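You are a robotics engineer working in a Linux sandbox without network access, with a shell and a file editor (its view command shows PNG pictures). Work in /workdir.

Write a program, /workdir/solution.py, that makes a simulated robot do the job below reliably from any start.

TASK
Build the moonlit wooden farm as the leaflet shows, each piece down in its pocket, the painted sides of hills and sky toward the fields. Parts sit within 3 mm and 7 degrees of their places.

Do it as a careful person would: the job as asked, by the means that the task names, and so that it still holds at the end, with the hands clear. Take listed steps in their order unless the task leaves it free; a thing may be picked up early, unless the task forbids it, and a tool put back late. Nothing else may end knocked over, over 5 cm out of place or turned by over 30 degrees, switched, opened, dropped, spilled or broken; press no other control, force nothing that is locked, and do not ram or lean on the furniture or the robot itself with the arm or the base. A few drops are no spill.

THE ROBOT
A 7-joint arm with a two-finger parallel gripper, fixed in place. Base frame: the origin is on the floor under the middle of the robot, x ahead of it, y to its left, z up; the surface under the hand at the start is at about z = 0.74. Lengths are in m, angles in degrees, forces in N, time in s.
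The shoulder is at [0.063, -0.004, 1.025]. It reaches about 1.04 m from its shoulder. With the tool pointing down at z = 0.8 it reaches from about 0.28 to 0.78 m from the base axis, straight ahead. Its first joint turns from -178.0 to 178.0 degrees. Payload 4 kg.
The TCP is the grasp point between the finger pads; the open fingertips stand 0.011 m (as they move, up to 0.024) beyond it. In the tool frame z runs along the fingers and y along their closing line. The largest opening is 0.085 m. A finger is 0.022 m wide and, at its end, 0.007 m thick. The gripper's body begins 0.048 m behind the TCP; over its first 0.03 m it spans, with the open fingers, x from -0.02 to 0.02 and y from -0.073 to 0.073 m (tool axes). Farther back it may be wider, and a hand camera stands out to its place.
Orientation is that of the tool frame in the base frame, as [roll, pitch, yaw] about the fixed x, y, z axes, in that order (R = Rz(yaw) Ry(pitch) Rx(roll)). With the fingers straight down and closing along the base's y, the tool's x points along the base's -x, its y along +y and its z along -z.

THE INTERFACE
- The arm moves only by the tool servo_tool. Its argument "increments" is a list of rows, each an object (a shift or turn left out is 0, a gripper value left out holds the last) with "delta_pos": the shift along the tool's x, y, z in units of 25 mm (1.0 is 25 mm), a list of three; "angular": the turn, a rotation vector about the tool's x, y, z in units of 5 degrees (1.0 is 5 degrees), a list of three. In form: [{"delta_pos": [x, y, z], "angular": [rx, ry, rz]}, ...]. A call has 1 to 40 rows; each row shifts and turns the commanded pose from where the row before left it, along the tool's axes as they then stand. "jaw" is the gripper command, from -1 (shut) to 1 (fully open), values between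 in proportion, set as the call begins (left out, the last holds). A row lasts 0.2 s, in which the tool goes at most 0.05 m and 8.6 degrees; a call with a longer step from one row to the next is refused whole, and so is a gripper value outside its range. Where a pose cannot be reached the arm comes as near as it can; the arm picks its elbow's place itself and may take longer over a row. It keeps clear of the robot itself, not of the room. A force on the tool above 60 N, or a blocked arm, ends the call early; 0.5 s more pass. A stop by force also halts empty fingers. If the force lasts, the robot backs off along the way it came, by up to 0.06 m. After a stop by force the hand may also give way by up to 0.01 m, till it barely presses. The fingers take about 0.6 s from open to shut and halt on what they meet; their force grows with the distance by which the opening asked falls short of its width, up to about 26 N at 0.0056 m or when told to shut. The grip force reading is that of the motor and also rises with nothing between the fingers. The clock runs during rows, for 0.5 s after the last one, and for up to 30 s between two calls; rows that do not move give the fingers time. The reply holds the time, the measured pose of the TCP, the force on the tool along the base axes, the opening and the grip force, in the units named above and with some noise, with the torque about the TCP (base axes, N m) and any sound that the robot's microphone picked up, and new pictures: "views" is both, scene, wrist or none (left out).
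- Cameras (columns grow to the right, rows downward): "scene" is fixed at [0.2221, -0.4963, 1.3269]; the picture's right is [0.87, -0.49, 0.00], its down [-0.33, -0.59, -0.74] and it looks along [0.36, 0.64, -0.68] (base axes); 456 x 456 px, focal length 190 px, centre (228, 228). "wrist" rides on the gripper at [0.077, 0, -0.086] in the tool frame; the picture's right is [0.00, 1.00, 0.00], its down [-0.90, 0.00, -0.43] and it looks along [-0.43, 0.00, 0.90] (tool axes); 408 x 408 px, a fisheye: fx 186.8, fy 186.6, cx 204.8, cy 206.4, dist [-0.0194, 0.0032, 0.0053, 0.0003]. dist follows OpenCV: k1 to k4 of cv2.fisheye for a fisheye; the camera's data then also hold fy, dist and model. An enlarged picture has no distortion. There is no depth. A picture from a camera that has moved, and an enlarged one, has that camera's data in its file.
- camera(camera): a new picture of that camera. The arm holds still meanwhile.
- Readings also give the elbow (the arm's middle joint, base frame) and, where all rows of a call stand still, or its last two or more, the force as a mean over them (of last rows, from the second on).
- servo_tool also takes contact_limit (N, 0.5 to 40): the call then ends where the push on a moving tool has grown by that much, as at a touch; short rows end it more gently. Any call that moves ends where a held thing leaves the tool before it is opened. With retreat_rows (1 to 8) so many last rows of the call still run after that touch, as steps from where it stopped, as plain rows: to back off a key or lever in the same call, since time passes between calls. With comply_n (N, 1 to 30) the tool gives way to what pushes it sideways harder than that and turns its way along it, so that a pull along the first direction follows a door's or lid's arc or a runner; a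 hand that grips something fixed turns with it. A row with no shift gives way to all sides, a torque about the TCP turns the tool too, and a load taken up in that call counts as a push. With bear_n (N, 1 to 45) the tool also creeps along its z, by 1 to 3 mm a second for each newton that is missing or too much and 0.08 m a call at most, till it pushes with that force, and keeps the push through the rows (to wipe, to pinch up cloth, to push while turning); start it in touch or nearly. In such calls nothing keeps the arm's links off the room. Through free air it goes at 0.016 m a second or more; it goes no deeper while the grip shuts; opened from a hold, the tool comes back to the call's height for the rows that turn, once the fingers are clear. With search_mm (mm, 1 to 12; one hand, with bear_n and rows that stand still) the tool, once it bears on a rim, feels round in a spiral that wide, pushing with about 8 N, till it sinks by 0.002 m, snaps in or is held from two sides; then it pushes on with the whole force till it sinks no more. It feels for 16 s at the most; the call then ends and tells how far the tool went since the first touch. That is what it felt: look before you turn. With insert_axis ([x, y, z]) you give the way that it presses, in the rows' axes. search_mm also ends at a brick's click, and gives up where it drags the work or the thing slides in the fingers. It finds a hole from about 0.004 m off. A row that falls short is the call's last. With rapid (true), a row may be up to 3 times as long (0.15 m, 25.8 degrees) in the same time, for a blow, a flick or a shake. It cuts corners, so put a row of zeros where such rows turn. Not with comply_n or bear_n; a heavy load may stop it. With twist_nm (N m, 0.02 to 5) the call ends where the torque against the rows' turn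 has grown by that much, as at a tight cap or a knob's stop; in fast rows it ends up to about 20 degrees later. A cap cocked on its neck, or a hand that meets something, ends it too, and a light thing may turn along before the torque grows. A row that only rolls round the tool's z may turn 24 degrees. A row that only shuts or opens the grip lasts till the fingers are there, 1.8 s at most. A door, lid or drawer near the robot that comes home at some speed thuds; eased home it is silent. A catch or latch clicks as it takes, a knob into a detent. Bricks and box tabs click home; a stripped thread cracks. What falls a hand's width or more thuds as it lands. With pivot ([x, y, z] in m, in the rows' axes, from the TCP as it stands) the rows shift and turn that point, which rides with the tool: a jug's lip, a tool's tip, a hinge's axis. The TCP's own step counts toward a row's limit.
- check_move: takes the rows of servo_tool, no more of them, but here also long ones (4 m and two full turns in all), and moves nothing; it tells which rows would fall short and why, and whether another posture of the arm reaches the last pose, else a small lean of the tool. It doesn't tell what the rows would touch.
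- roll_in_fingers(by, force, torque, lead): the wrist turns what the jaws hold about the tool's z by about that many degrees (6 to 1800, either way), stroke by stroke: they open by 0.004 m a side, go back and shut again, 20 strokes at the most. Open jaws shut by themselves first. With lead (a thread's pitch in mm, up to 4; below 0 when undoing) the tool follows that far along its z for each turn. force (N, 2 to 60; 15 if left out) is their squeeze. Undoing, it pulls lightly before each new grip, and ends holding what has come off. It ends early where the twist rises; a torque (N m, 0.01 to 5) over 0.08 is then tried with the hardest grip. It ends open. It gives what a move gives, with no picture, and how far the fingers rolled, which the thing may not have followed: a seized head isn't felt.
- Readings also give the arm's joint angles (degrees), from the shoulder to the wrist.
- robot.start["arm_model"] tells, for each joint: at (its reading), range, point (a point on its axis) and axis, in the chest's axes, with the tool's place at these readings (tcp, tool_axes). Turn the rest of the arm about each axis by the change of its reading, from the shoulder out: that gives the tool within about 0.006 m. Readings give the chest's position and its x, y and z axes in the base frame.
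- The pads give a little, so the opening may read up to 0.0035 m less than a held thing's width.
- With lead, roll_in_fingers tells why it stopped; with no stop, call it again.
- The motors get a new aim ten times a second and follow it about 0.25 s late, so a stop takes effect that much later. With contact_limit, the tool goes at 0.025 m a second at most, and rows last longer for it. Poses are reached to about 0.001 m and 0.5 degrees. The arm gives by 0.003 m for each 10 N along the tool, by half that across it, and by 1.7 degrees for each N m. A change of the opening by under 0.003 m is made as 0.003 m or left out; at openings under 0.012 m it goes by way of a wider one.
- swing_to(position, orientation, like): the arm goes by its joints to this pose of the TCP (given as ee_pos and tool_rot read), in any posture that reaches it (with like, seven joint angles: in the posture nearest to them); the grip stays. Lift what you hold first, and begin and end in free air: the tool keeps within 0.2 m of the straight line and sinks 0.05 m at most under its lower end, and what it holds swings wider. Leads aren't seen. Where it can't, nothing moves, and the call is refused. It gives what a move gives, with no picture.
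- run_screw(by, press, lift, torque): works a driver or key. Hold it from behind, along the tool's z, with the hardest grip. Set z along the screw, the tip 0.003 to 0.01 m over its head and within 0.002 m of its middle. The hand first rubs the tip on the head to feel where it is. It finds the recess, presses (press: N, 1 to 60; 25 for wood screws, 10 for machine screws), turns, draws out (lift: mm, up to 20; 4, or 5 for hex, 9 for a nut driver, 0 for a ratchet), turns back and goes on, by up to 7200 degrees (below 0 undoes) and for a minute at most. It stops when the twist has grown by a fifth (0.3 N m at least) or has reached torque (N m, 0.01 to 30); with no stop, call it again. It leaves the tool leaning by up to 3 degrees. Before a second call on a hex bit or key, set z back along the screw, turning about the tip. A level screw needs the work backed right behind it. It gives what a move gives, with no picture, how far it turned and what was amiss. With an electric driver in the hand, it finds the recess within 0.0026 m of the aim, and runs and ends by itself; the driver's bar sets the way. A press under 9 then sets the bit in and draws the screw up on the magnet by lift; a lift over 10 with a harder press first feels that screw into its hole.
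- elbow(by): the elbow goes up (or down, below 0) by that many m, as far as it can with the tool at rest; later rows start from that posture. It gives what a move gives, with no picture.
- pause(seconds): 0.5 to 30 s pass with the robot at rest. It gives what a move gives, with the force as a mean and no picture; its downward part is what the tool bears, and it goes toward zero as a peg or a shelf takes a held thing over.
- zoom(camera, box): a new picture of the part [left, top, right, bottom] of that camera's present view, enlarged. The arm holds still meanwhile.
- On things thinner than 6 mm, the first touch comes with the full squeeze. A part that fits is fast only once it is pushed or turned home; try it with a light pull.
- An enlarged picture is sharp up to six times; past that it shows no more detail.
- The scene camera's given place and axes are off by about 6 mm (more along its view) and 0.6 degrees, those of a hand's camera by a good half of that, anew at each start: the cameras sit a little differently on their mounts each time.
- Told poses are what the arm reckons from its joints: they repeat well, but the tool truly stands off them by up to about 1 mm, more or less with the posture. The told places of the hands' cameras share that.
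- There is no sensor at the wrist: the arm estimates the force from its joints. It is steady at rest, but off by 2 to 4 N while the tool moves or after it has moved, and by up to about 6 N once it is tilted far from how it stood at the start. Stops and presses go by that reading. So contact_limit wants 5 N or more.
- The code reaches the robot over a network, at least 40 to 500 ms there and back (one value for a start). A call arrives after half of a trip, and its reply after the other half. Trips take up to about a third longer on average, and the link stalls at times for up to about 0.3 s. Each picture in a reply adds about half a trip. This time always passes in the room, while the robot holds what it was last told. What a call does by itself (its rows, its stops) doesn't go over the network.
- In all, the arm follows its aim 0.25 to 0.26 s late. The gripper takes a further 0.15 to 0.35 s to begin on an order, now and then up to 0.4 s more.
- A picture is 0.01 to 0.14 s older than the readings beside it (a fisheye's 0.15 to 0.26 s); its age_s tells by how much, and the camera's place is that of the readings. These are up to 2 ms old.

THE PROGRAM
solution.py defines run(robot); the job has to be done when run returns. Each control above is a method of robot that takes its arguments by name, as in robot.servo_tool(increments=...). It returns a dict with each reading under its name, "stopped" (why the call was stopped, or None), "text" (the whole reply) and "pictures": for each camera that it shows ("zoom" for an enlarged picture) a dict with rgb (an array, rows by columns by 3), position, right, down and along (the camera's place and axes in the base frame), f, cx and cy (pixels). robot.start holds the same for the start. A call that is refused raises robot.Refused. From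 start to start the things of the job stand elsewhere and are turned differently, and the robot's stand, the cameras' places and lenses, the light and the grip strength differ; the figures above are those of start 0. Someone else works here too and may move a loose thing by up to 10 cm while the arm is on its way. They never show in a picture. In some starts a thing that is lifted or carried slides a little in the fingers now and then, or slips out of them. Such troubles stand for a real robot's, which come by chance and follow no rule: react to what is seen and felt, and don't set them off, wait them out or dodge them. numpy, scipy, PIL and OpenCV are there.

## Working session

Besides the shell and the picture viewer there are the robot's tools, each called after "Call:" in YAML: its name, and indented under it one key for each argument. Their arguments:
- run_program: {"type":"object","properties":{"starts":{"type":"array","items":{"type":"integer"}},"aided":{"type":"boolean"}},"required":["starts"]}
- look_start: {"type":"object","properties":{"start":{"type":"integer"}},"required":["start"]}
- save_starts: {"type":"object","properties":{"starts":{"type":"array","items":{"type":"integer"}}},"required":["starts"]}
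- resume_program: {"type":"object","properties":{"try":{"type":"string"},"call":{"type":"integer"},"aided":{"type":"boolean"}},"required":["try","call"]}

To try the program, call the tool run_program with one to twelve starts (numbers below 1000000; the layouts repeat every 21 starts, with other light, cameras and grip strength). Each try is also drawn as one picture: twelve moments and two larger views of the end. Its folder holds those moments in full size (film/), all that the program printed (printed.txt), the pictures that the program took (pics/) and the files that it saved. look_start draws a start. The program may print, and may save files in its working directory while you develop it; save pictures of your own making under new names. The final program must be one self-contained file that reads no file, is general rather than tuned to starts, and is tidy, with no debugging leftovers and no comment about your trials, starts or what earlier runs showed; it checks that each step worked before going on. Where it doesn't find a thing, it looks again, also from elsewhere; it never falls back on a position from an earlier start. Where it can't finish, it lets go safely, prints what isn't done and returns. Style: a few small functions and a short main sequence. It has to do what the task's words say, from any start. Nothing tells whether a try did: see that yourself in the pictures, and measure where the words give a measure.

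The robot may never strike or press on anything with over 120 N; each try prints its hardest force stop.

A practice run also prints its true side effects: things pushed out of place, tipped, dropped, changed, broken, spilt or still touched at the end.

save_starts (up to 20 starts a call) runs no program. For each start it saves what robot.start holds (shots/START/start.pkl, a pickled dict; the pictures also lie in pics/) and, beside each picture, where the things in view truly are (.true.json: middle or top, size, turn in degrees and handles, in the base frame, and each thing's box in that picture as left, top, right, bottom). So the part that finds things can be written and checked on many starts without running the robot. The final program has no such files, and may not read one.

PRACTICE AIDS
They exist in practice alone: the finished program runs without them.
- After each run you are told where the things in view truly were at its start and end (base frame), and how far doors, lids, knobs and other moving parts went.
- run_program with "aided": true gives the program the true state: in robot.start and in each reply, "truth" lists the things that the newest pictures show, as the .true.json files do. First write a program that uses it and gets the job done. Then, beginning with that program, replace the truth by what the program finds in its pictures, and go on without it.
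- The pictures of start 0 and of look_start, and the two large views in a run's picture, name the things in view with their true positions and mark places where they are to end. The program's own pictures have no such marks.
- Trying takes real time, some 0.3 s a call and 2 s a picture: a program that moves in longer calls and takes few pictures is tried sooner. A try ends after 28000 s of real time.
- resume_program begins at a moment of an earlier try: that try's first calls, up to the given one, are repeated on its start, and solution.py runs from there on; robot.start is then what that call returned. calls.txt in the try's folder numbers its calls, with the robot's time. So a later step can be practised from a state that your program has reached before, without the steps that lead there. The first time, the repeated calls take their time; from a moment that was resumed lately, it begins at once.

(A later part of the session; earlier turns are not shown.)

```bash
cd /workdir; cat src/10_geometry.py src/20_kit.py src/30_view.py
```

```text
"""Builds the moonlit wooden farm in the order of its leaflet, guided by the hand camera."""
import contextlib
import functools
import itertools
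from collections import Counter, namedtuple

import cv2
import numpy as np
from scipy.ndimage import maximum_filter1d
from scipy.optimize import least_squares
from scipy.spatial import ConvexHull
from scipy.spatial.transform import Rotation

MM = 0.001
X, Y, Z = np.eye(3)


class Failed(Exception):
    """A step did not work."""


# ---------------------------------------------------------------- poses

def frame(rotation=np.eye(3), position=(0, 0, 0)):
    pose = np.eye(4)
    pose[:3, :3], pose[:3, 3] = rotation, position
    return pose


def shift(x=0.0, y=0.0, z=0.0):
    return frame(position=(x, y, z))


def turn(axis, degrees):
    return frame(cv2.Rodrigues(np.radians(degrees) * np.asarray(axis, float))[0])


def nudge(step):
    """The pose for a shift (mm) and a rotation vector (degrees)."""
    return shift(*np.asarray(step[:3]) * MM) @ turn(step[3:6], 1.0)


def inverse(pose):
    return frame(pose[:3, :3].T, -pose[:3, :3].T @ pose[:3, 3])


def apply(pose, points):
    return np.asarray(points) @ pose[:3, :3].T + pose[:3, 3]


def unit(vectors):
    return vectors / np.maximum(np.linalg.norm(vectors, axis=-1, keepdims=True), 1e-12)


def angle(a, b):
    return np.degrees(np.arccos(np.clip(unit(a) @ unit(b), -1, 1)))


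def apart(a, b):
    """The distance (m) and the angle (degrees) between two poses."""
    cosine = (np.trace(a[:3, :3].T @ b[:3, :3]) - 1) / 2
    return np.linalg.norm(a[:3, 3] - b[:3, 3]), np.degrees(np.arccos(np.clip(cosine, -1, 1)))


def about(point, rotation):
    return shift(*point) @ rotation @ shift(*-point)


def arch(heights):
    """The indices at which a string drawn taut over these heights bends, and those of its ends."""
    over = heights - np.linspace(heights[0], heights[-1], len(heights))
    top = over.argmax()
    if over[top] < 3 * MM:
        return [0, len(heights) - 1]
    return arch(heights[:top + 1])[:-1] + [top + index for index in arch(heights[top:])]


class Relief:
    """A map of the heights of convex solids above the table."""
    CELL, CELLS = 1.5 * MM, 1400

    def __init__(self, solids=(), below=None):
        self.heights = np.full((self.CELLS,) * 2, TABLE_Z, np.float32) if below is None else below.heights.copy()
        self.grown = {0: self.heights}
        for corners in solids:
            cells = self.cells(corners)
            mask = np.zeros(np.ptp(cells, axis=0) + 1, np.uint8)
            cv2.fillConvexPoly(mask, cv2.convexHull((cells - cells.min(0))[:, ::-1].astype(np.int32)), 1)
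            cells = np.argwhere(mask) + cells.min(0)
            planes = ConvexHull(corners).equations
            planes = planes[planes[:, 2] > 0.15]
            tops = (-((cells - self.CELLS // 2) * self.CELL @ planes[:, :2].T + planes[:, 3]) / planes[:, 2]).min(1)
            self.heights[tuple(cells.T)] = np.maximum(self.heights[tuple(cells.T)], tops)

    def cells(self, points):
        return (np.round(points[..., :2] / self.CELL).astype(int) + self.CELLS // 2).clip(0, self.CELLS - 1)

    def at(self, points, around=0):
        """The greatest height within so many cells of each point."""
        if around not in self.grown:
            self.grown[around] = cv2.dilate(self.heights, cv2.getStructuringElement(cv2.MORPH_ELLIPSE, (2 * around + 1,) * 2))
        return self.grown[around][tuple(np.moveaxis(self.cells(points), -1, 0))]

    def cut(self, points):
        """The points, raised to the surface where they are below it."""
        return np.c_[points[:, :2], np.maximum(points[:, 2], self.at(points))]


# ---------------------------------------------------------------- the kit (sizes in mm)

TABLE_Z = 0.74
MAT_TOP, RACK_TOP, BOARD_TOP, RACK_DEPTH = 8.7 * MM, 22.7 * MM, 28.7 * MM, 10 * MM

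# In the board's frame x runs from the fields to the sky and y to the left.
# A pocket is (x, y, diameter) or (x, y, depth, width, turn).
POCKETS = {
    "green tile": (-70, 75, 31, 31, 45), "red tile": (-70, 15, 31, 31, 45), "olive tile": (-70, -45, 31, 31, 45),
    "farmhouse": (-6, -78, 27, 51, 0), "barn": (-13, 100, 27, 45, 0),
    "pumpkin": (-34, -15, 17), "silo": (-10, 48, 23),
    "left tree": (4, 5, 11), "middle tree": (4, -30, 11), "right tree": (-48, -112, 11),
    "wide hill": (30, 62.5, 10, 116, 0), "narrow hill": (30, -75, 10, 91, 0),
    "olive hill": (52, 0, 10, 241, 0), "moon": (71, -35, 9, 13, 0), "sky": (90, 0, 10, 241, 0),
}


def ring(radius, height, count=24):
    angles = np.linspace(0, 2 * np.pi, count, endpoint=False)
    return np.c_[radius * np.cos(angles), radius * np.sin(angles), np.full(count, height)]


def box(xs, ys, zs):
    return np.array(list(itertools.product(xs, ys, zs))) * MM


def block(depth, width, bottom, top):
    return box((-depth / 2, depth / 2), (-width / 2, width / 2), (bottom, top))


def bevelled(depth, width, height, bevel=0.9):
    return np.vstack([block(depth - 2 * x, width - 2 * y, z, height - z) for x, y, z in bevel * (1 - np.eye(3))])


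def lathed(*profile):
    return np.vstack([ring(radius, height) for radius, height in profile]) * MM


def gabled(length, *profile):
    return np.vstack([block(2 * half, length, height, height)[::2] for half, height in profile])


class Shape:
    """A kind of piece, as painted convex solids above its foot.

    It looks alike after a turn by 360 / folds (0: round), sinks so far into its pocket, can lie at these
    tilts about its y axis, and has holds for the fingers: (turn of the closing line from x, width, y, z).
    """

    def __init__(self, *solids, folds, sink, tilts, holds):
        self.solids, self.paint, self.folds, self.sink, self.holds = solids, solids[0][0], folds, sink * MM, holds
        self.twins = [turn(Z, yaw) for yaw in range(0, 360, 360 // (folds or 24))]
        self.points = np.vstack([points for _, points in solids])
        lines = [np.linspace(points[:, None], points, 12).reshape(-1, 3) for _, points in solids if len(points) < 40]
        self.cloud = np.unique(np.vstack([self.points, *lines]).round(3), axis=0)
        self.size = np.ptp(self.points, axis=0)
        self.middle, self.long = Z * self.size[2] / 2, self.size[1] > 0.2
        self.radius = np.linalg.norm(self.points - self.middle, axis=1).max()
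        self.self_righting = (0, 20, 35) if self.size[2] < self.size[0] else [0]
        self.small = bool(self.radius < 0.05)
        self.rests = [turn(Y, tilt) for tilt in (0, *tilts)] + [turn(X, 90)] * (folds == 2 and self.small)


def tile(paint):
    return Shape((paint, bevelled(29.8, 29.8, 18.1)), folds=4, sink=8, tilts=[90], holds=[(0, 30, 0, 14), (90, 30, 0, 14)])


def house(paint, width, height):
    return Shape((paint, bevelled(25.8, width - 0.2, height)), ("wood", block(10, 20, height, height + 5)),
                 folds=2, sink=8, tilts=(90, 180), holds=[(0, 26, 0, 24), (90, width, 0, 24)])


def roof(paint, length, tilts, *profile):
    return Shape((paint, gabled(length - 0.45, (15.75, 0), (16, 7.8), *profile)),
                 folds=2, sink=5, tilts=tilts, holds=[(0, 32, 0, 5), (90, length, 0, 10)])


def panel(paint, hold, *skyline):
    posts = [box((-4.5, 4.5), [y], (0, top)) for y, top in skyline]
    return Shape(*[(paint, np.vstack(pair)) for pair in zip(posts, posts[1:])],
                 folds=1, sink=8, tilts=(90, -90), holds=[(0, 9, *hold)])


SHAPES = {
    "green tile": tile("green"), "red tile": tile("red"), "olive tile": tile("olive"),
    "farmhouse": house("white", 50, 40), "barn": house("red", 44, 36),
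    "pumpkin": Shape(("orange", lathed((8.5, 9), (12.3, 13), (13.5, 20), (11.7, 26), (5, 29.5))),
                     ("orange", lathed((7.2, 0), (8, 0.8), (8, 9))), ("green", lathed((2, 29), (2, 35))),
                     folds=0, sink=8, tilts=[80], holds=[(0, 27, 0, 20)]),
    "silo": Shape(("white", lathed((10, 0), (11, 1), (11, 55), (10, 56))), ("wood", lathed((4, 56), (4, 62))),
                  folds=0, sink=8, tilts=[90], holds=[(0, 22, 0, 36)]),
    "dome": Shape(("grey", lathed((12.6, 0), (13, 0.4), (12.9, 10.2), (9, 17), (0.3, 22.4))),
                  folds=0, sink=6, tilts=(120, 90, 150), holds=[(0, 26, 0, 7)]),
    "farmhouse roof": roof("grey", 56, [132], (0.7, 24.9)), "barn roof": roof("brown", 50, (122, 150), (10, 17.8), (0.5, 22.9)),
    "tree": Shape(("leaf", lathed((7, 17), (12.8, 22.8), (13, 32), (2.2, 65.7))), ("bark", lathed((5, 0), (5, 18))),
                  folds=0, sink=8, tilts=[108], holds=[(0, 26, 0, 27)]),
    "chimney": Shape(("red", bevelled(11.8, 11.8, 28, 0.75)), folds=4, sink=15, tilts=[90], holds=[(0, 12, 0, 22), (90, 12, 0, 22)]),
    "wide hill": panel("green", (10, 57), (-57.4, 36.4), (-5, 64.3), (20, 72.4), (57.4, 74.2)),
    "narrow hill": panel("green", (-8, 57), (-45, 72), (-18, 68.8), (10, 59.8), (45, 37.6)),
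    "olive hill": panel("olive", (35, 83), (-119.8, 95.8), (-55, 82.6), (-15, 82.6), (45, 93.4), (80, 92.2), (119.8, 79)),
    "moon": Shape(("white", lathed((19.7, -3.8), (19.7, 3.8))[:, ::-1] + 116.5 * MM * Z), ("navy", block(7.8, 11.7, 0, 98)),
                  folds=2, sink=8, tilts=[90], holds=[(0, 8, 0, 116), (90, 40, 0, 116)]),
    "sky": panel("navy", (0, 127), (-119.8, 129), (-80, 137.2), (-35, 141.4), (35, 141.4), (80, 137.2), (119.8, 129)),
}

# The leaflet's steps, and for the pieces that sit on another one, that one and the height on it.
STEPS = ["green tile", "red tile", "olive tile", "farmhouse", "barn", "pumpkin", "silo", "dome", "farmhouse roof",
         "barn roof", "left tree", "middle tree", "right tree", "chimney", "wide hill", "narrow hill", "olive hill",
         "moon", "sky"]
STACKED = {"dome": ("silo", 56), "farmhouse roof": ("farmhouse", 40), "barn roof": ("barn", 36),
           "chimney": ("farmhouse roof", 10)}
TOP_HEAVY = ["olive hill", "moon"]

BOARD = block(210, 280, -20, 0)
RACK = box((-106, 110), (-130, 130), (-14, 0))
LEAFLET = gabled(424, (130, 0), (4, 277)) + 128 * MM * X


# ---------------------------------------------------------------- pictures

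# The ranges of log(red / green), log(blue / green) and brightness, with the table as grey of 190.
PAINTS = {
    "green": ((-1.1, -0.2), (-0.85, -0.1), (0, 300)), "leaf": ((-0.8, -0.15), (-1.8, -0.6), (0, 300)),
    "olive": ((-0.16, 0.28), (-2.4, -0.65), (0, 300)), "orange": ((0.35, 1.1), (-2.2, -0.7), (20, 330)),
    "red": ((0.72, 1.7), (-0.75, 0.05), (20, 330)), "brown": ((0.42, 0.85), (-0.75, -0.15), (0, 220)),
    "bark": ((0.55, 1.4), (-1.4, -0.45), (0, 220)), "wood": ((0.06, 0.34), (-0.62, -0.17), (30, 330)),
    "navy": ((-0.3, 0.12), (0.06, 0.7), (-20, 170)), "grey": ((-0.12, 0.12), (-0.2, 0.16), (0, 118)),
    "white": ((-0.14, 0.15), (-0.225, -0.025), (60, 330)),
}


class View:
    """A picture with its camera; mount corrects the camera's told pose, gain its colours."""

    def __init__(self, picture, mount=np.eye(4), gain=1.0):
        axes = Rotation.from_matrix(np.array([picture[k] for k in ("right", "down", "along")]).T)
        self.told = frame(axes.as_matrix(), picture["position"])
        self.pose = self.told @ mount
        self.focal = np.array([picture["f"], picture.get("fy", picture["f"])])
        self.centre = np.array([picture["cx"], picture["cy"]]) - 0.5
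        self.distortion = picture.get("dist")
        self.raw = picture["rgb"]
        self.hidden = np.zeros(self.raw.shape[:2], np.float32)
        self.balance(gain)

    def balance(self, gain):
        """Sets the colours, and for each paint how well each pixel matches it (0 to 1)."""
        self.rgb = (self.raw * gain).astype(np.float32)
        self.rgb[(self.raw[..., 1] > 250) & (self.raw[..., 2] > 200)] = (255, 250, 230)
        smooth = cv2.GaussianBlur(self.rgb, (0, 0), 0.7) + 4
        traits = np.log(smooth[..., 0] / smooth[..., 1]), np.log(smooth[..., 2] / smooth[..., 1]), smooth.max(-1) - 4
        self.paints = {name: 1 / (1 + np.max([np.abs(2 * trait - low - high) / (high - low)
                                              for trait, (low, high) in zip(traits, ranges)], 0) ** 8)
                       for name, ranges in PAINTS.items()}
        self.painted = np.max([match for name, match in self.paints.items() if name != "wood"], 0)

    def project(self, points, pose=None):
        local = apply(inverse(self.pose if pose is None else pose), points)
        if self.distortion is None:
            return self.centre + self.focal * local[..., :2] / np.maximum(local[..., 2:], 5 * MM)
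        theta = np.arctan2(np.linalg.norm(local[..., :2], axis=-1, keepdims=True), local[..., 2:])
        radius = theta * np.polyval([*self.distortion[::-1], 1], theta ** 2)
        return self.centre + self.focal * radius * unit(local[..., :2])

    def on_level(self, pixels, height):
        rays = np.insert((pixels - self.centre) / self.focal, 2, 1.0, axis=-1) @ self.pose[:3, :3].T
        return self.pose[:3, 3] + rays * (height - self.pose[2, 3]) / rays[..., 2:]

    def pixel_size(self, point):
        return max((point - self.pose[:3, 3]) @ self.pose[:3, 2], 0.05) / self.focal[0]

    def shows(self, pixels, margin=3):
        inside = ((pixels > margin) & (pixels < np.array(self.hidden.shape[::-1]) - 1 - margin)).all(-1)
        return inside & (sample(self.hidden, pixels) < 0.5)

    def silhouette(self, solids):
        return filled(self.hidden.shape, [self.project(corners) for corners in solids])


def filled(size, polygons):
    mask = np.zeros(size, np.float32)
    for pixels in polygons:
        cv2.fillConvexPoly(mask, cv2.convexHull(pixels.clip(-9999, 9999).round().astype(np.int32)), 1)
    return mask


def sample(image, pixels):
    grid = np.array(pixels, np.float32, ndmin=3)
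    return cv2.remap(image, grid, None, cv2.INTER_CUBIC).reshape(pixels.shape[:-1] + image.shape[2:])
```

```bash
cd /workdir; cat src/47_scene.py src/50_arm.py src/60_plan.py src/70_setup.py
```

```text
# ---------------------------------------------------------------- what stands where

def kind(place):
    return "tree" if place.endswith("tree") else place


class Piece:
    def __init__(self, name):
        self.name, self.shape, self.pose = name, SHAPES[name], None

    def solids(self):
        return [] if self.pose is None else [apply(self.pose, corners) for _, corners in self.shape.solids]

    @property
    def middle(self):
        return apply(self.pose, self.shape.middle)

    @property
    def top(self):
        return apply(self.pose, self.shape.points)[:, 2].max()

    def resolve(self, upward):
        """Picks one of the poses that look alike: a round piece's y axis level, a plain block's top end that way."""
        if self.shape.folds == 0 and self.pose[2, 2] < 0.999:
            self.pose = self.pose @ turn(Z, np.degrees(np.arctan2(-self.pose[2, 1], -self.pose[2, 0])))
        if self.name == "chimney" and self.pose[:3, 2] @ (2 * Z + unit(upward)) < 0:
            self.pose = self.pose @ about(self.shape.middle, turn(X, 180))


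class Scene:
    """The board, its surroundings and the pieces, as far as they have been seen.

    The rack's frame has the sky's slot where the board's frame has it; that slot is the place called "rack".
    """

    def __init__(self, board, views):
        self.board, self.mat, self.leaflet = board, find_mat(views, board), find_leaflet(views, board)
        self.pieces = [Piece(name) for name in sorted([*SHAPES, "tree", "tree"], key=lambda name: -SHAPES[name].radius)]
        self.sky, self.rack, self.seated = self.pieces[0], None, {}
        front = apply(inverse(board), self.mat)[:, 0].min() / MM - 40
        self.table = apply(board, box((front, front + 650), (-600, 600), (-29, 20)))
        self.move_board(board)
        self.search(views, self.sky)
        if self.sky.pose is None:
            raise Failed("the sky is not in sight")
        self.rack = frame(board[:3, :3], (*self.sky.middle[:2], TABLE_Z + RACK_TOP)) @ shift(-POCKETS["sky"][0] * MM)
        self.sky.pose = None
        self.move_board(board)

    def move_board(self, board):
        """Notes where the board is now, with all that sits in it."""
        for piece in self.seated.values():
            piece.pose = board @ inverse(self.board) @ piece.pose
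        self.board = board
        self.ground = Relief([self.mat, apply(board, BOARD)] + ([] if self.rack is None else [apply(self.rack, RACK)]))

    def empty_pockets(self):
        return [place for place in POCKETS if place not in self.seated]

    def loose(self):
        return [piece for piece in self.pieces if piece not in self.seated.values()]

    def on_board(self, piece):
        return (np.abs(apply(inverse(self.board), piece.middle)) < BOARD.max(0))[:2].all()

    def seat(self, place):
        """The pose in which a piece sits home in that place."""
        if place in STACKED:
            return self.seated[STACKED[place][0]].pose @ shift(z=STACKED[place][1] * MM)
        if place == "rack":
            return self.rack @ shift(POCKETS["sky"][0] * MM, 0, -RACK_DEPTH)
        x, y, *size = POCKETS[place]
        return self.board @ shift(x * MM, y * MM, -SHAPES[kind(place)].sink) @ turn(Z, sum(size[2:]))

    def relief(self, *without):
        solids = [solid for piece in self.pieces if piece not in without for solid in piece.solids()]
        return Relief([self.leaflet] + solids, self.ground)

    def search(self, views, piece, enough=0.7, before=None, least=0.35):
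        """Looks for a piece in the views; one that lies is taken to have fallen outward, unless it was seen before."""
        known = [self.leaflet] + [solid for other in self.pieces if other is not piece for solid in other.solids()]
        taken = [cv2.dilate(view.silhouette(known), np.ones((5, 5))) + 1 - view.silhouette([self.table]) for view in views]
        finds = [find_piece(piece.shape, views, taken, self.ground, enough)]
        if before is not None:
            score, pose = fit_resting(piece.shape, before, views, self.ground, 10)
            finds.append((score - 0.1, pose))
        score, pose = likeliest(finds)
        piece.pose = pose if score > least else None
        if score > least:
            piece.resolve(piece.middle - self.board[:3, 3] if before is None else before[:3, 2])
        piece.score = score; keep('find', piece.name, pose, views)  # DEV
        if score < 0.55: note('  find', piece.name, score, None if pose is None else (vec(inverse(self.board) @ pose)[:3], round(angle(Z, pose[:3, 2]))))  # DEV

    def search_lost(self, views):
        for piece in self.pieces:
            if piece.pose is None:
                self.search(views, piece)

    def search_moved(self, views):
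        """Looks for the loose pieces that no longer show where they were."""
        for piece in self.loose():
            before = piece.pose
            if before is not None and likeness(piece.shape, before, showing(views, piece.shape, before), self.ground) < 0.25:
                self.search(views, piece, least=0.5)
                piece.pose = before if piece.pose is None else piece.pose
                note("  gone", piece.name, apart(before, piece.pose)[0] * 1000)  # DEV


# ---------------------------------------------------------------- the arm

DOWN = turn(X, 180)


def fingertips(gap):
    """How far the fingertips stand beyond the TCP at this opening."""
    return np.sqrt(0.057 ** 2 - (gap / 2 - 0.005) ** 2) - 0.0325


def finger_links(gap):
    """The fingers in the tool's frame, as solids between two rectangles each."""
    tip, half = fingertips(gap) / MM, gap / 2 / MM
    levels = [(11, half, half + 7, tip), (11.5, half, half + 7, tip - 5), (12, half, half + 13.5, tip - 6),
              (12, half, half + 14, tip - 38), (20, half, half + 31, tip - 46), (20, 0, 64 + 0.3 * half, -58 - 0.6 * half),
              (20, 0, 50 + 0.5 * half, -100)]
    cuts = [box((-x, x), (inner, outer), [z]) for x, inner, outer, z in levels]
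    return [np.vstack(pair) * (1, side, 1) for pair in zip(cuts, cuts[1:]) for side in (1, -1)]


@functools.lru_cache(None)
def hand_points(gap):
    """Points all over the fingers, the cameras and the wrist."""
    cameras = [box((-57, 102), (-19, 19), (-122, -82)), box((35, 82), (-47, 47), (-168, -135))]
    points = [ring(39 if behind < 170 else 48, -behind) * MM for behind in (*range(100, 200, 10), *range(200, 360, 25))]
    for corners in finger_links(gap) + cameras:
        grid = corners.reshape(2, 2, 2, 3)
        for _ in range(3):
            count = 2 + int(np.abs(grid[1] - grid[0]).max() / (5 * MM if corners[:, 2].max() > -0.03 else 10 * MM))
            grid = np.linspace(grid[0], grid[1], count, axis=2)
        points.append(grid[np.pad(np.zeros(np.array(grid.shape[:3]) - 2, bool), 1, constant_values=True)])
    return np.vstack(points)


class Arm:
    """Moves the tool between poses and knows which poses it can reach."""

    def __init__(self, robot):
        self.robot, self.state = robot, robot.start
        self.aim = self.pose
        model = robot.start["arm_model"]
        chest = frame(np.transpose(robot.start["chest axes"]), robot.start["chest position"])
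        self.rest, self.limits = np.radians(model["at"]), np.radians(model["range"]) + (0.07, -0.07)
        self.hinges, self.axes = apply(chest, model["point"]), unit(np.array(model["axis"]) @ chest[:3, :3].T)
        self.tool = chest @ frame(np.transpose(model["tool_axes"]), model["tcp"])

    @property
    def pose(self):
        return frame(Rotation.from_euler("xyz", self.state["tool_rot"], degrees=True).as_matrix(), self.state["ee_pos"])

    @property
    def gap(self):
        return self.state["finger_gap"]

    def forward(self, joints):
        """The tool's pose and the Jacobian at these joint angles."""
        chain, hinges, axes = np.eye(4), [], []
        for hinge, axis, change in zip(self.hinges, self.axes, joints - self.rest):
            hinges.append(apply(chain, hinge))
            axes.append(chain[:3, :3] @ axis)
            rotation = cv2.Rodrigues(axis * change)[0]
            chain = chain @ frame(rotation, hinge - rotation @ hinge)
        pose = chain @ self.tool
        return pose, np.vstack([np.cross(axes, pose[:3, 3] - hinges).T, 0.3 * np.transpose(axes)])

    def twist(self, pose):
        """How far the hand is turned from having its camera on the side away from the robot."""
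        heading = np.degrees(np.arctan2(pose[1, 0] + pose[0, 1], pose[0, 0] - pose[1, 1]))
        return (heading - self.bearing(pose[:3, 3]) + 180) % 360 - 180

    def coordinates(self, pose):
        """A pose as position, lean from the vertical, and twist."""
        return np.r_[pose[:3, 3], unit(np.cross(-Z, pose[:3, 2])) * angle(-Z, pose[:3, 2]), self.twist(pose)]

    def pose_at(self, where):
        return shift(*where[:3]) @ turn(where[3:6], 1) @ turn(Z, self.bearing(where[:3]) + where[6]) @ DOWN

    def bearing(self, point):
        return np.degrees(np.arctan2(*(point - self.hinges[0])[1::-1]))

    def posture(self, pose):
        """Joint angles (degrees) that reach the pose with the elbow up, or None."""
        joints = np.radians([self.bearing(pose[:3, 3]), 35, 0, 80, 0, 65, self.twist(pose)])
        ease = np.array([1, 1, 0.2, 1, 1, 1, 1])
        for _ in range(25):
            reached, jacobian = self.forward(joints)
            error = np.r_[pose[:3, 3] - reached[:3, 3], 0.3 * cv2.Rodrigues(pose[:3, :3] @ reached[:3, :3].T)[0].ravel()]
            if np.linalg.norm(error) < MM:
                inside = (joints > self.limits[:, 0]).all() and (joints < self.limits[:, 1]).all()
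                return np.degrees(joints) if inside and joints[3] > np.radians(14) else None
            jacobian = jacobian * ease
            step = jacobian.T @ np.linalg.solve(jacobian @ jacobian.T + 1e-4 * np.eye(6), error) * ease
            joints = joints + step * min(1, 0.5 / np.abs(step).max())
        return None

    def way(self, start, end, pace, ease=3):
        """The poses, a row apart, on a way that eases in and out and is straight but for rounding the robot's base."""
        a, b = self.coordinates(start), self.coordinates(end)
        base = self.hinges[0, :2]
        nearest = min(np.linalg.norm(a[:2] - base), np.linalg.norm(b[:2] - base), 0.27)
        for count in itertools.count(max(1, int(apart(start, end)[0] / pace), int(apart(start, end)[1] / 8))):
            speeds = np.minimum(np.minimum(np.arange(count), np.arange(count)[::-1]) + 1, ease)
            stops = a + (b - a) * (np.cumsum(speeds) / speeds.sum())[:, None]
            stops[:, :2] = base + unit(stops[:, :2] - base) * np.linalg.norm(stops[:, :2] - base, axis=1)[:, None].clip(nearest)
            poses = [self.pose_at(stop) for stop in stops]
            if (np.array([apart(p, q) for p, q in zip([start] + poses, poses)]) <= (pace, 8.2)).all():
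                return poses

    def move(self, *targets, pace=45 * MM, rest=0, gap=None, **options):
        """Goes through the targets and rests for some rows. Returns why it was stopped, or None."""
        if gap is not None:
            options["jaw"] = float(np.clip(gap / 0.0425 - 1, -1, 1))
        poses = [self.aim]
        for target in targets:
            poses += self.way(poses[-1], target, pace)
        steps = [inverse(p) @ q for p, q in zip(poses, poses[1:])] + [np.eye(4)] * rest
        rows = [{"delta_pos": (step[:3, 3] / 0.025).tolist(),
                 "angular": (Rotation.from_matrix(step[:3, :3]).as_rotvec(degrees=True) / 5).tolist()} for step in steps]
        for first in range(0, len(rows), 40):
            self.state = self.robot.servo_tool(increments=rows[first:first + 40], **options)
            if self.state["stopped"] and "as was asked" not in self.state["stopped"] or "reach" in self.state["text"]: note("  STOP", self.state["stopped"], self.state["wrist_force"], [l for l in self.state["text"].split("\n") if l.split(":")[0] not in self.state])  # DEV
            if self.state["stopped"]:
                break
        distance, degrees = apart(self.pose, poses[-1])
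        if (distance > 3 * MM or degrees > 1.5) and not options.get("contact_limit"): note("  SHORT", distance * 1000, degrees, self.state["joint angles"])  # DEV
        arrived = max(distance / MM, 2 * degrees) < (1.8 if rest else 4) and not self.state["stopped"]
        self.aim = poses[-1] if arrived else self.pose
        return self.state["stopped"]

    def travel(self, *targets, **options):
        """Moves through what should be free air."""
        if self.move(*targets, **options):
            raise Failed(self.state["stopped"])

    def settle(self, target, point):
        """Goes to the target and, as the arm moves in coarse steps, lines a point of the tool up by slight tilts."""
        self.travel(target, pace=6 * MM)
        for attempt in range(8):
            lever = self.pose[:3, :3] @ point
            miss = (apply(target, point) - apply(self.pose, point)) * (1, 1, 0)
            if np.linalg.norm(miss) < (0.25 + 0.03 * attempt) * MM:
                break
            if np.linalg.norm(miss) > 0.75 * MM or attempt % 3 == 2 or apart(self.aim, target)[1] > 1.5:
                self.travel(shift(*miss) @ self.aim)
            else:
                self.travel(about(self.aim[:3, 3], turn(np.cross(lever, miss), np.degrees(1 / (lever @ lever)))) @ self.aim)
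        self.attempts = attempt  # DEV

    def press(self, way, force):
        """Shifts the tool slowly along the way until it meets this force, and eases off again."""
        target = shift(*way) @ self.aim
        stopped = self.move(target, pace=max(1.5 * MM, np.linalg.norm(way) / 14), contact_limit=force)
        short = (target[:3, 3] - self.pose[:3, 3]) @ unit(way)
        reached = shift(*-short * unit(way)) @ target
        self.aim = reached if stopped else target
        if not stopped and short > MM:
            self.move(reached)

    def needs_swing(self, twist):
        return abs(twist - self.twist(self.aim)) > 45 or abs(self.state["joint angles"][2]) > 22

    def twist_to(self, twist):
        """Makes a large twist on the spot by the joints, which also brings the elbow back up."""
        target = self.pose_at(np.r_[self.coordinates(self.aim)[:6], twist])
        joints = self.posture(target) if self.needs_swing(twist) else None
        if joints is None:
            return
        try:
            self.state = self.robot.swing_to(
                position=target[:3, 3].tolist(), like=joints.tolist(),
                orientation=Rotation.from_matrix(target[:3, :3]).as_euler("xyz", degrees=True).tolist())
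        except self.robot.Refused:
            return
        self.aim = self.pose if self.state["stopped"] else target

    def grip(self, gap):
        self.move(rest=1, gap=gap)


class Eye:
    """The hand camera."""

    def __init__(self, arm):
        self.arm, self.lens = arm, View(arm.robot.start["pictures"]["wrist"])
        self.place = inverse(arm.pose) @ self.lens.told
        self.mount, self.gain = np.eye(4), 1.0

    def view(self, picture):
        view = View(picture, self.mount, self.gain)
        view.hidden = view.silhouette([apply(self.arm.pose, link) for link in finger_links(self.arm.gap)])
        return view

    def wide(self):
        return self.view(self.arm.robot.camera(camera="wrist")["pictures"]["wrist"])

    def zoom(self, point, radius):
        """An enlarged picture of what lies within radius of the point."""
        camera = self.arm.pose @ self.place @ self.mount
        middle = self.lens.project(point, camera)
        half = np.clip(0.9 * self.lens.focal[0] * np.arctan(radius / np.linalg.norm(point - camera[:3, 3])), 30, 110)
        middle = middle.clip(half, len(self.lens.rgb) - half)
        box = np.r_[middle - half, middle + half].round().astype(int).tolist()
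        return self.view(self.arm.robot.zoom(camera="wrist", box=box)["pictures"]["zoom"])

    def vantage(self, point, offset, twist=0.0):
        """The tool pose that puts the camera at point + offset, with the point well clear of the fingers."""
        lean = unit(np.cross(Z, offset)) * angle(Z, offset)
        return self.arm.pose_at(np.r_[point + offset, lean, twist]) @ turn(Y, 15) @ shift(*-self.place[:3, 3])


# ---------------------------------------------------------------- choosing a grasp

Plan = namedtuple("Plan", "cost grasp width target")
PICK_ROOM, RELEASE_ROOM = 8 * MM, 5 * MM


def grasps(shape, pose, lean):
    """The ways to hold a piece with the hand leaning so far at most, as lists of variants of one direction.

    A variant is a cost, the tool's pose in the piece's frame, and the width.
    """
    sides = (90, 270) if shape.folds else range(0, 360, 15)
    for (yaw, width, y, z), side, pitch in itertools.product(shape.holds, sides, (-5, 5, *range(-180, 180, 10))):
        tool = shift(0, y * MM, z * MM) @ turn(Z, yaw + side) @ DOWN @ turn(Y, pitch)
        if angle(-Z, (pose @ tool)[:3, 2]) < lean and abs((pose @ tool)[2, 1]) < (0.6 if shape.folds else 0.2):
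            edgewise = 0 if shape.small else 2 * yaw
            variants = [(edgewise + 0.3 * (12 - bite) ** 2 + 5 * abs(aside),
                         tool @ shift(aside * MM, 0, bite * MM - fingertips(width * MM)), width * MM)
                        for bite in (12, 8, 4.5, 2.5, 0) for aside in (0, 6, -6)]
            yield sorted(variants, key=lambda variant: variant[0])


def plan_move(arm, relief, shape, pose, targets, lean):
    """The easiest way to take a piece and put it at one of the targets, the hand leaning so far at most there; or None."""
    cramped, reachable = {}, {}

    def tightness(tool, gap):
        key = (tool.round(3) + 0).tobytes(), gap
        if key not in cramped:
            points = apply(tool, hand_points(gap))
            cramped[key] = next((cost for around, cost in ((1, np.inf), (2, 50), (4, 20), (7, 7))
                                 if (points[:, 2] - relief.at(points, around)).min() < 1.2 * MM), 0)
        return cramped[key]

    def reaches(tool):
        key = (tool.round(2) + 0).tobytes()
        if key not in reachable:
            reachable[key] = all(arm.posture(shift(z=rise) @ tool) is not None for rise in (0.04, 0))
        return reachable[key]

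    ways = []
    for variants in grasps(shape, pose, 65):
        pick = pose @ variants[0][1]
        first = arm.twist(pick)
        for target in targets:
            place = target @ variants[0][1]
            if -place[2, 2] > np.cos(np.radians(lean + 1)):
                last = arm.twist(place)
                turning = 0.12 * abs(last - first) + 0.04 * abs(first - arm.state["joint angles"][6]) + (first ** 4 + last ** 4) / 70 ** 4
                leaning = 100 * (1 + pick[2, 2] + abs(pick[2, 1])) + 120 * (1 + place[2, 2]) + 0.7 * angle(-Z, place[:3, 2])
                ways.append((turning + leaning, variants, target))
    best = Plan(np.inf, None, None, None)
    for effort, variants, target in sorted(ways, key=lambda way: way[0]):
        for cost, grasp, width in variants:
            if effort + cost < best.cost and tightness(pose @ grasp, width + PICK_ROOM) < np.inf:
                cost += effort + tightness(pose @ grasp, width + PICK_ROOM) + tightness(target @ grasp, width + RELEASE_ROOM)
                if cost < best.cost and reaches(pose @ grasp) and reaches(target @ grasp):
                    best = Plan(cost, grasp, width, target)
    return best if best.cost < np.inf else None


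# ---------------------------------------------------------------- getting to know the table

SURVEY = [(-0.1, -0.33), (-0.1, -0.11), (-0.1, 0.11), (-0.1, 0.33), (0.15, 0.33), (0.15, 0.11), (0.13, -0.11), (0.13, -0.33)]
FIXED = [0.01] * 6


def fly(arm, target):
    """Goes to a pose through free air, twisting the hand first, and comes to rest."""
    arm.twist_to(arm.twist(target))
    arm.travel(target, rest=3)


def find_board(arm, eye):
    fly(arm, frame(arm.aim[:3, :3], (*arm.aim[:2, 3], TABLE_Z + 0.34)))
    for reach, bearing in itertools.product((0.47, 0.58), (-20, 30, -60, 70)):
        fly(arm, eye.vantage(apply(turn(Z, bearing), (reach, 0, TABLE_Z)), 0.45 * Z))
        view = eye.zoom(match_board(eye.wide())[:3, 3], 0.15)
        board, _, share = fit_board([view], match_board(view), eye.mount, (5, 4, 2), (10, 10, 10, 1, 1, 3), FIXED)
        if share > 0.7:
            return board
    raise Failed("the board is not in sight")


def calibrate(arm, eye, board):
    """Finds how the camera truly sits, from tilted, shifted and turned views of the board; returns the board's pose."""
    centre, views = board[:3, 3], []
    tilted = [eye.vantage(centre, board[:3, :3] @ offset) for offset in ((0, 0.13, 0.2), (0.12, 0, 0.2), (0, -0.13, 0.2))]
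    level = [arm.pose_at(np.r_[apply(board, (0, y, z)), 0, 0, 0, twist])
             for y, z, twist in ((-0.13, 0.2, 0), (0.13, 0.2, 0), (0, 0.2, 0), (0, 0.1, 110), (0, 0.1, -110), (0, 0.1, 0))]
    fly(arm, shift(z=0.12) @ level[2])
    for index, pose in enumerate(tilted + level):
        fly(arm, pose)
        views.append(eye.zoom(centre, 0.1) if index < 6 else eye.zoom(centre + 0.02 * pose[:3, 0], 0.06))
    for some, reaches in ((views[:6], (5, 4, 3)), (views, (4, 3, 2, 1, 1))):
        board, eye.mount, share = fit_board(some, board, eye.mount, reaches, (10, 10, 2, 0.1, 0.1, 2), (4, 4, 4, 0.5, 0.5, 0.5))
    note("CAL", share, vec(eye.mount), vec(board))  # DEV
    if share < 0.7:
        raise Failed("the camera could not be calibrated")
    fly(arm, shift(z=0.12) @ level[2])
    return shift(*board[:3, 3]) @ turn(Z, np.degrees(np.arctan2(board[1, 0], board[0, 0])))


def survey(arm, eye, board):
    """Views from high above the table around the board."""
    views = []
    for x, y in SURVEY:
        fly(arm, eye.vantage(apply(board, (x, y, -0.02)), 0.42 * Z))
        views.append(eye.zoom(apply(board, (x, y, -0.02)), 0.22))
    return views


def explore(arm, eye):
    """Finds the board, sets the camera's mount and colours, and finds the pieces."""
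    board = calibrate(arm, eye, find_board(arm, eye))
    views = survey(arm, eye, board)
    colours = np.vstack([view.raw[::4, ::4].reshape(-1, 3) for view in views])
    eye.gain = 190 / np.median(colours[(colours.min(1) > 100) & (colours.max(1) < 1.3 * colours.min(1))], 0)
    for view in views:
        view.balance(eye.gain)
    scene = Scene(board, views)
    scene.search_lost(views)
    return scene
```

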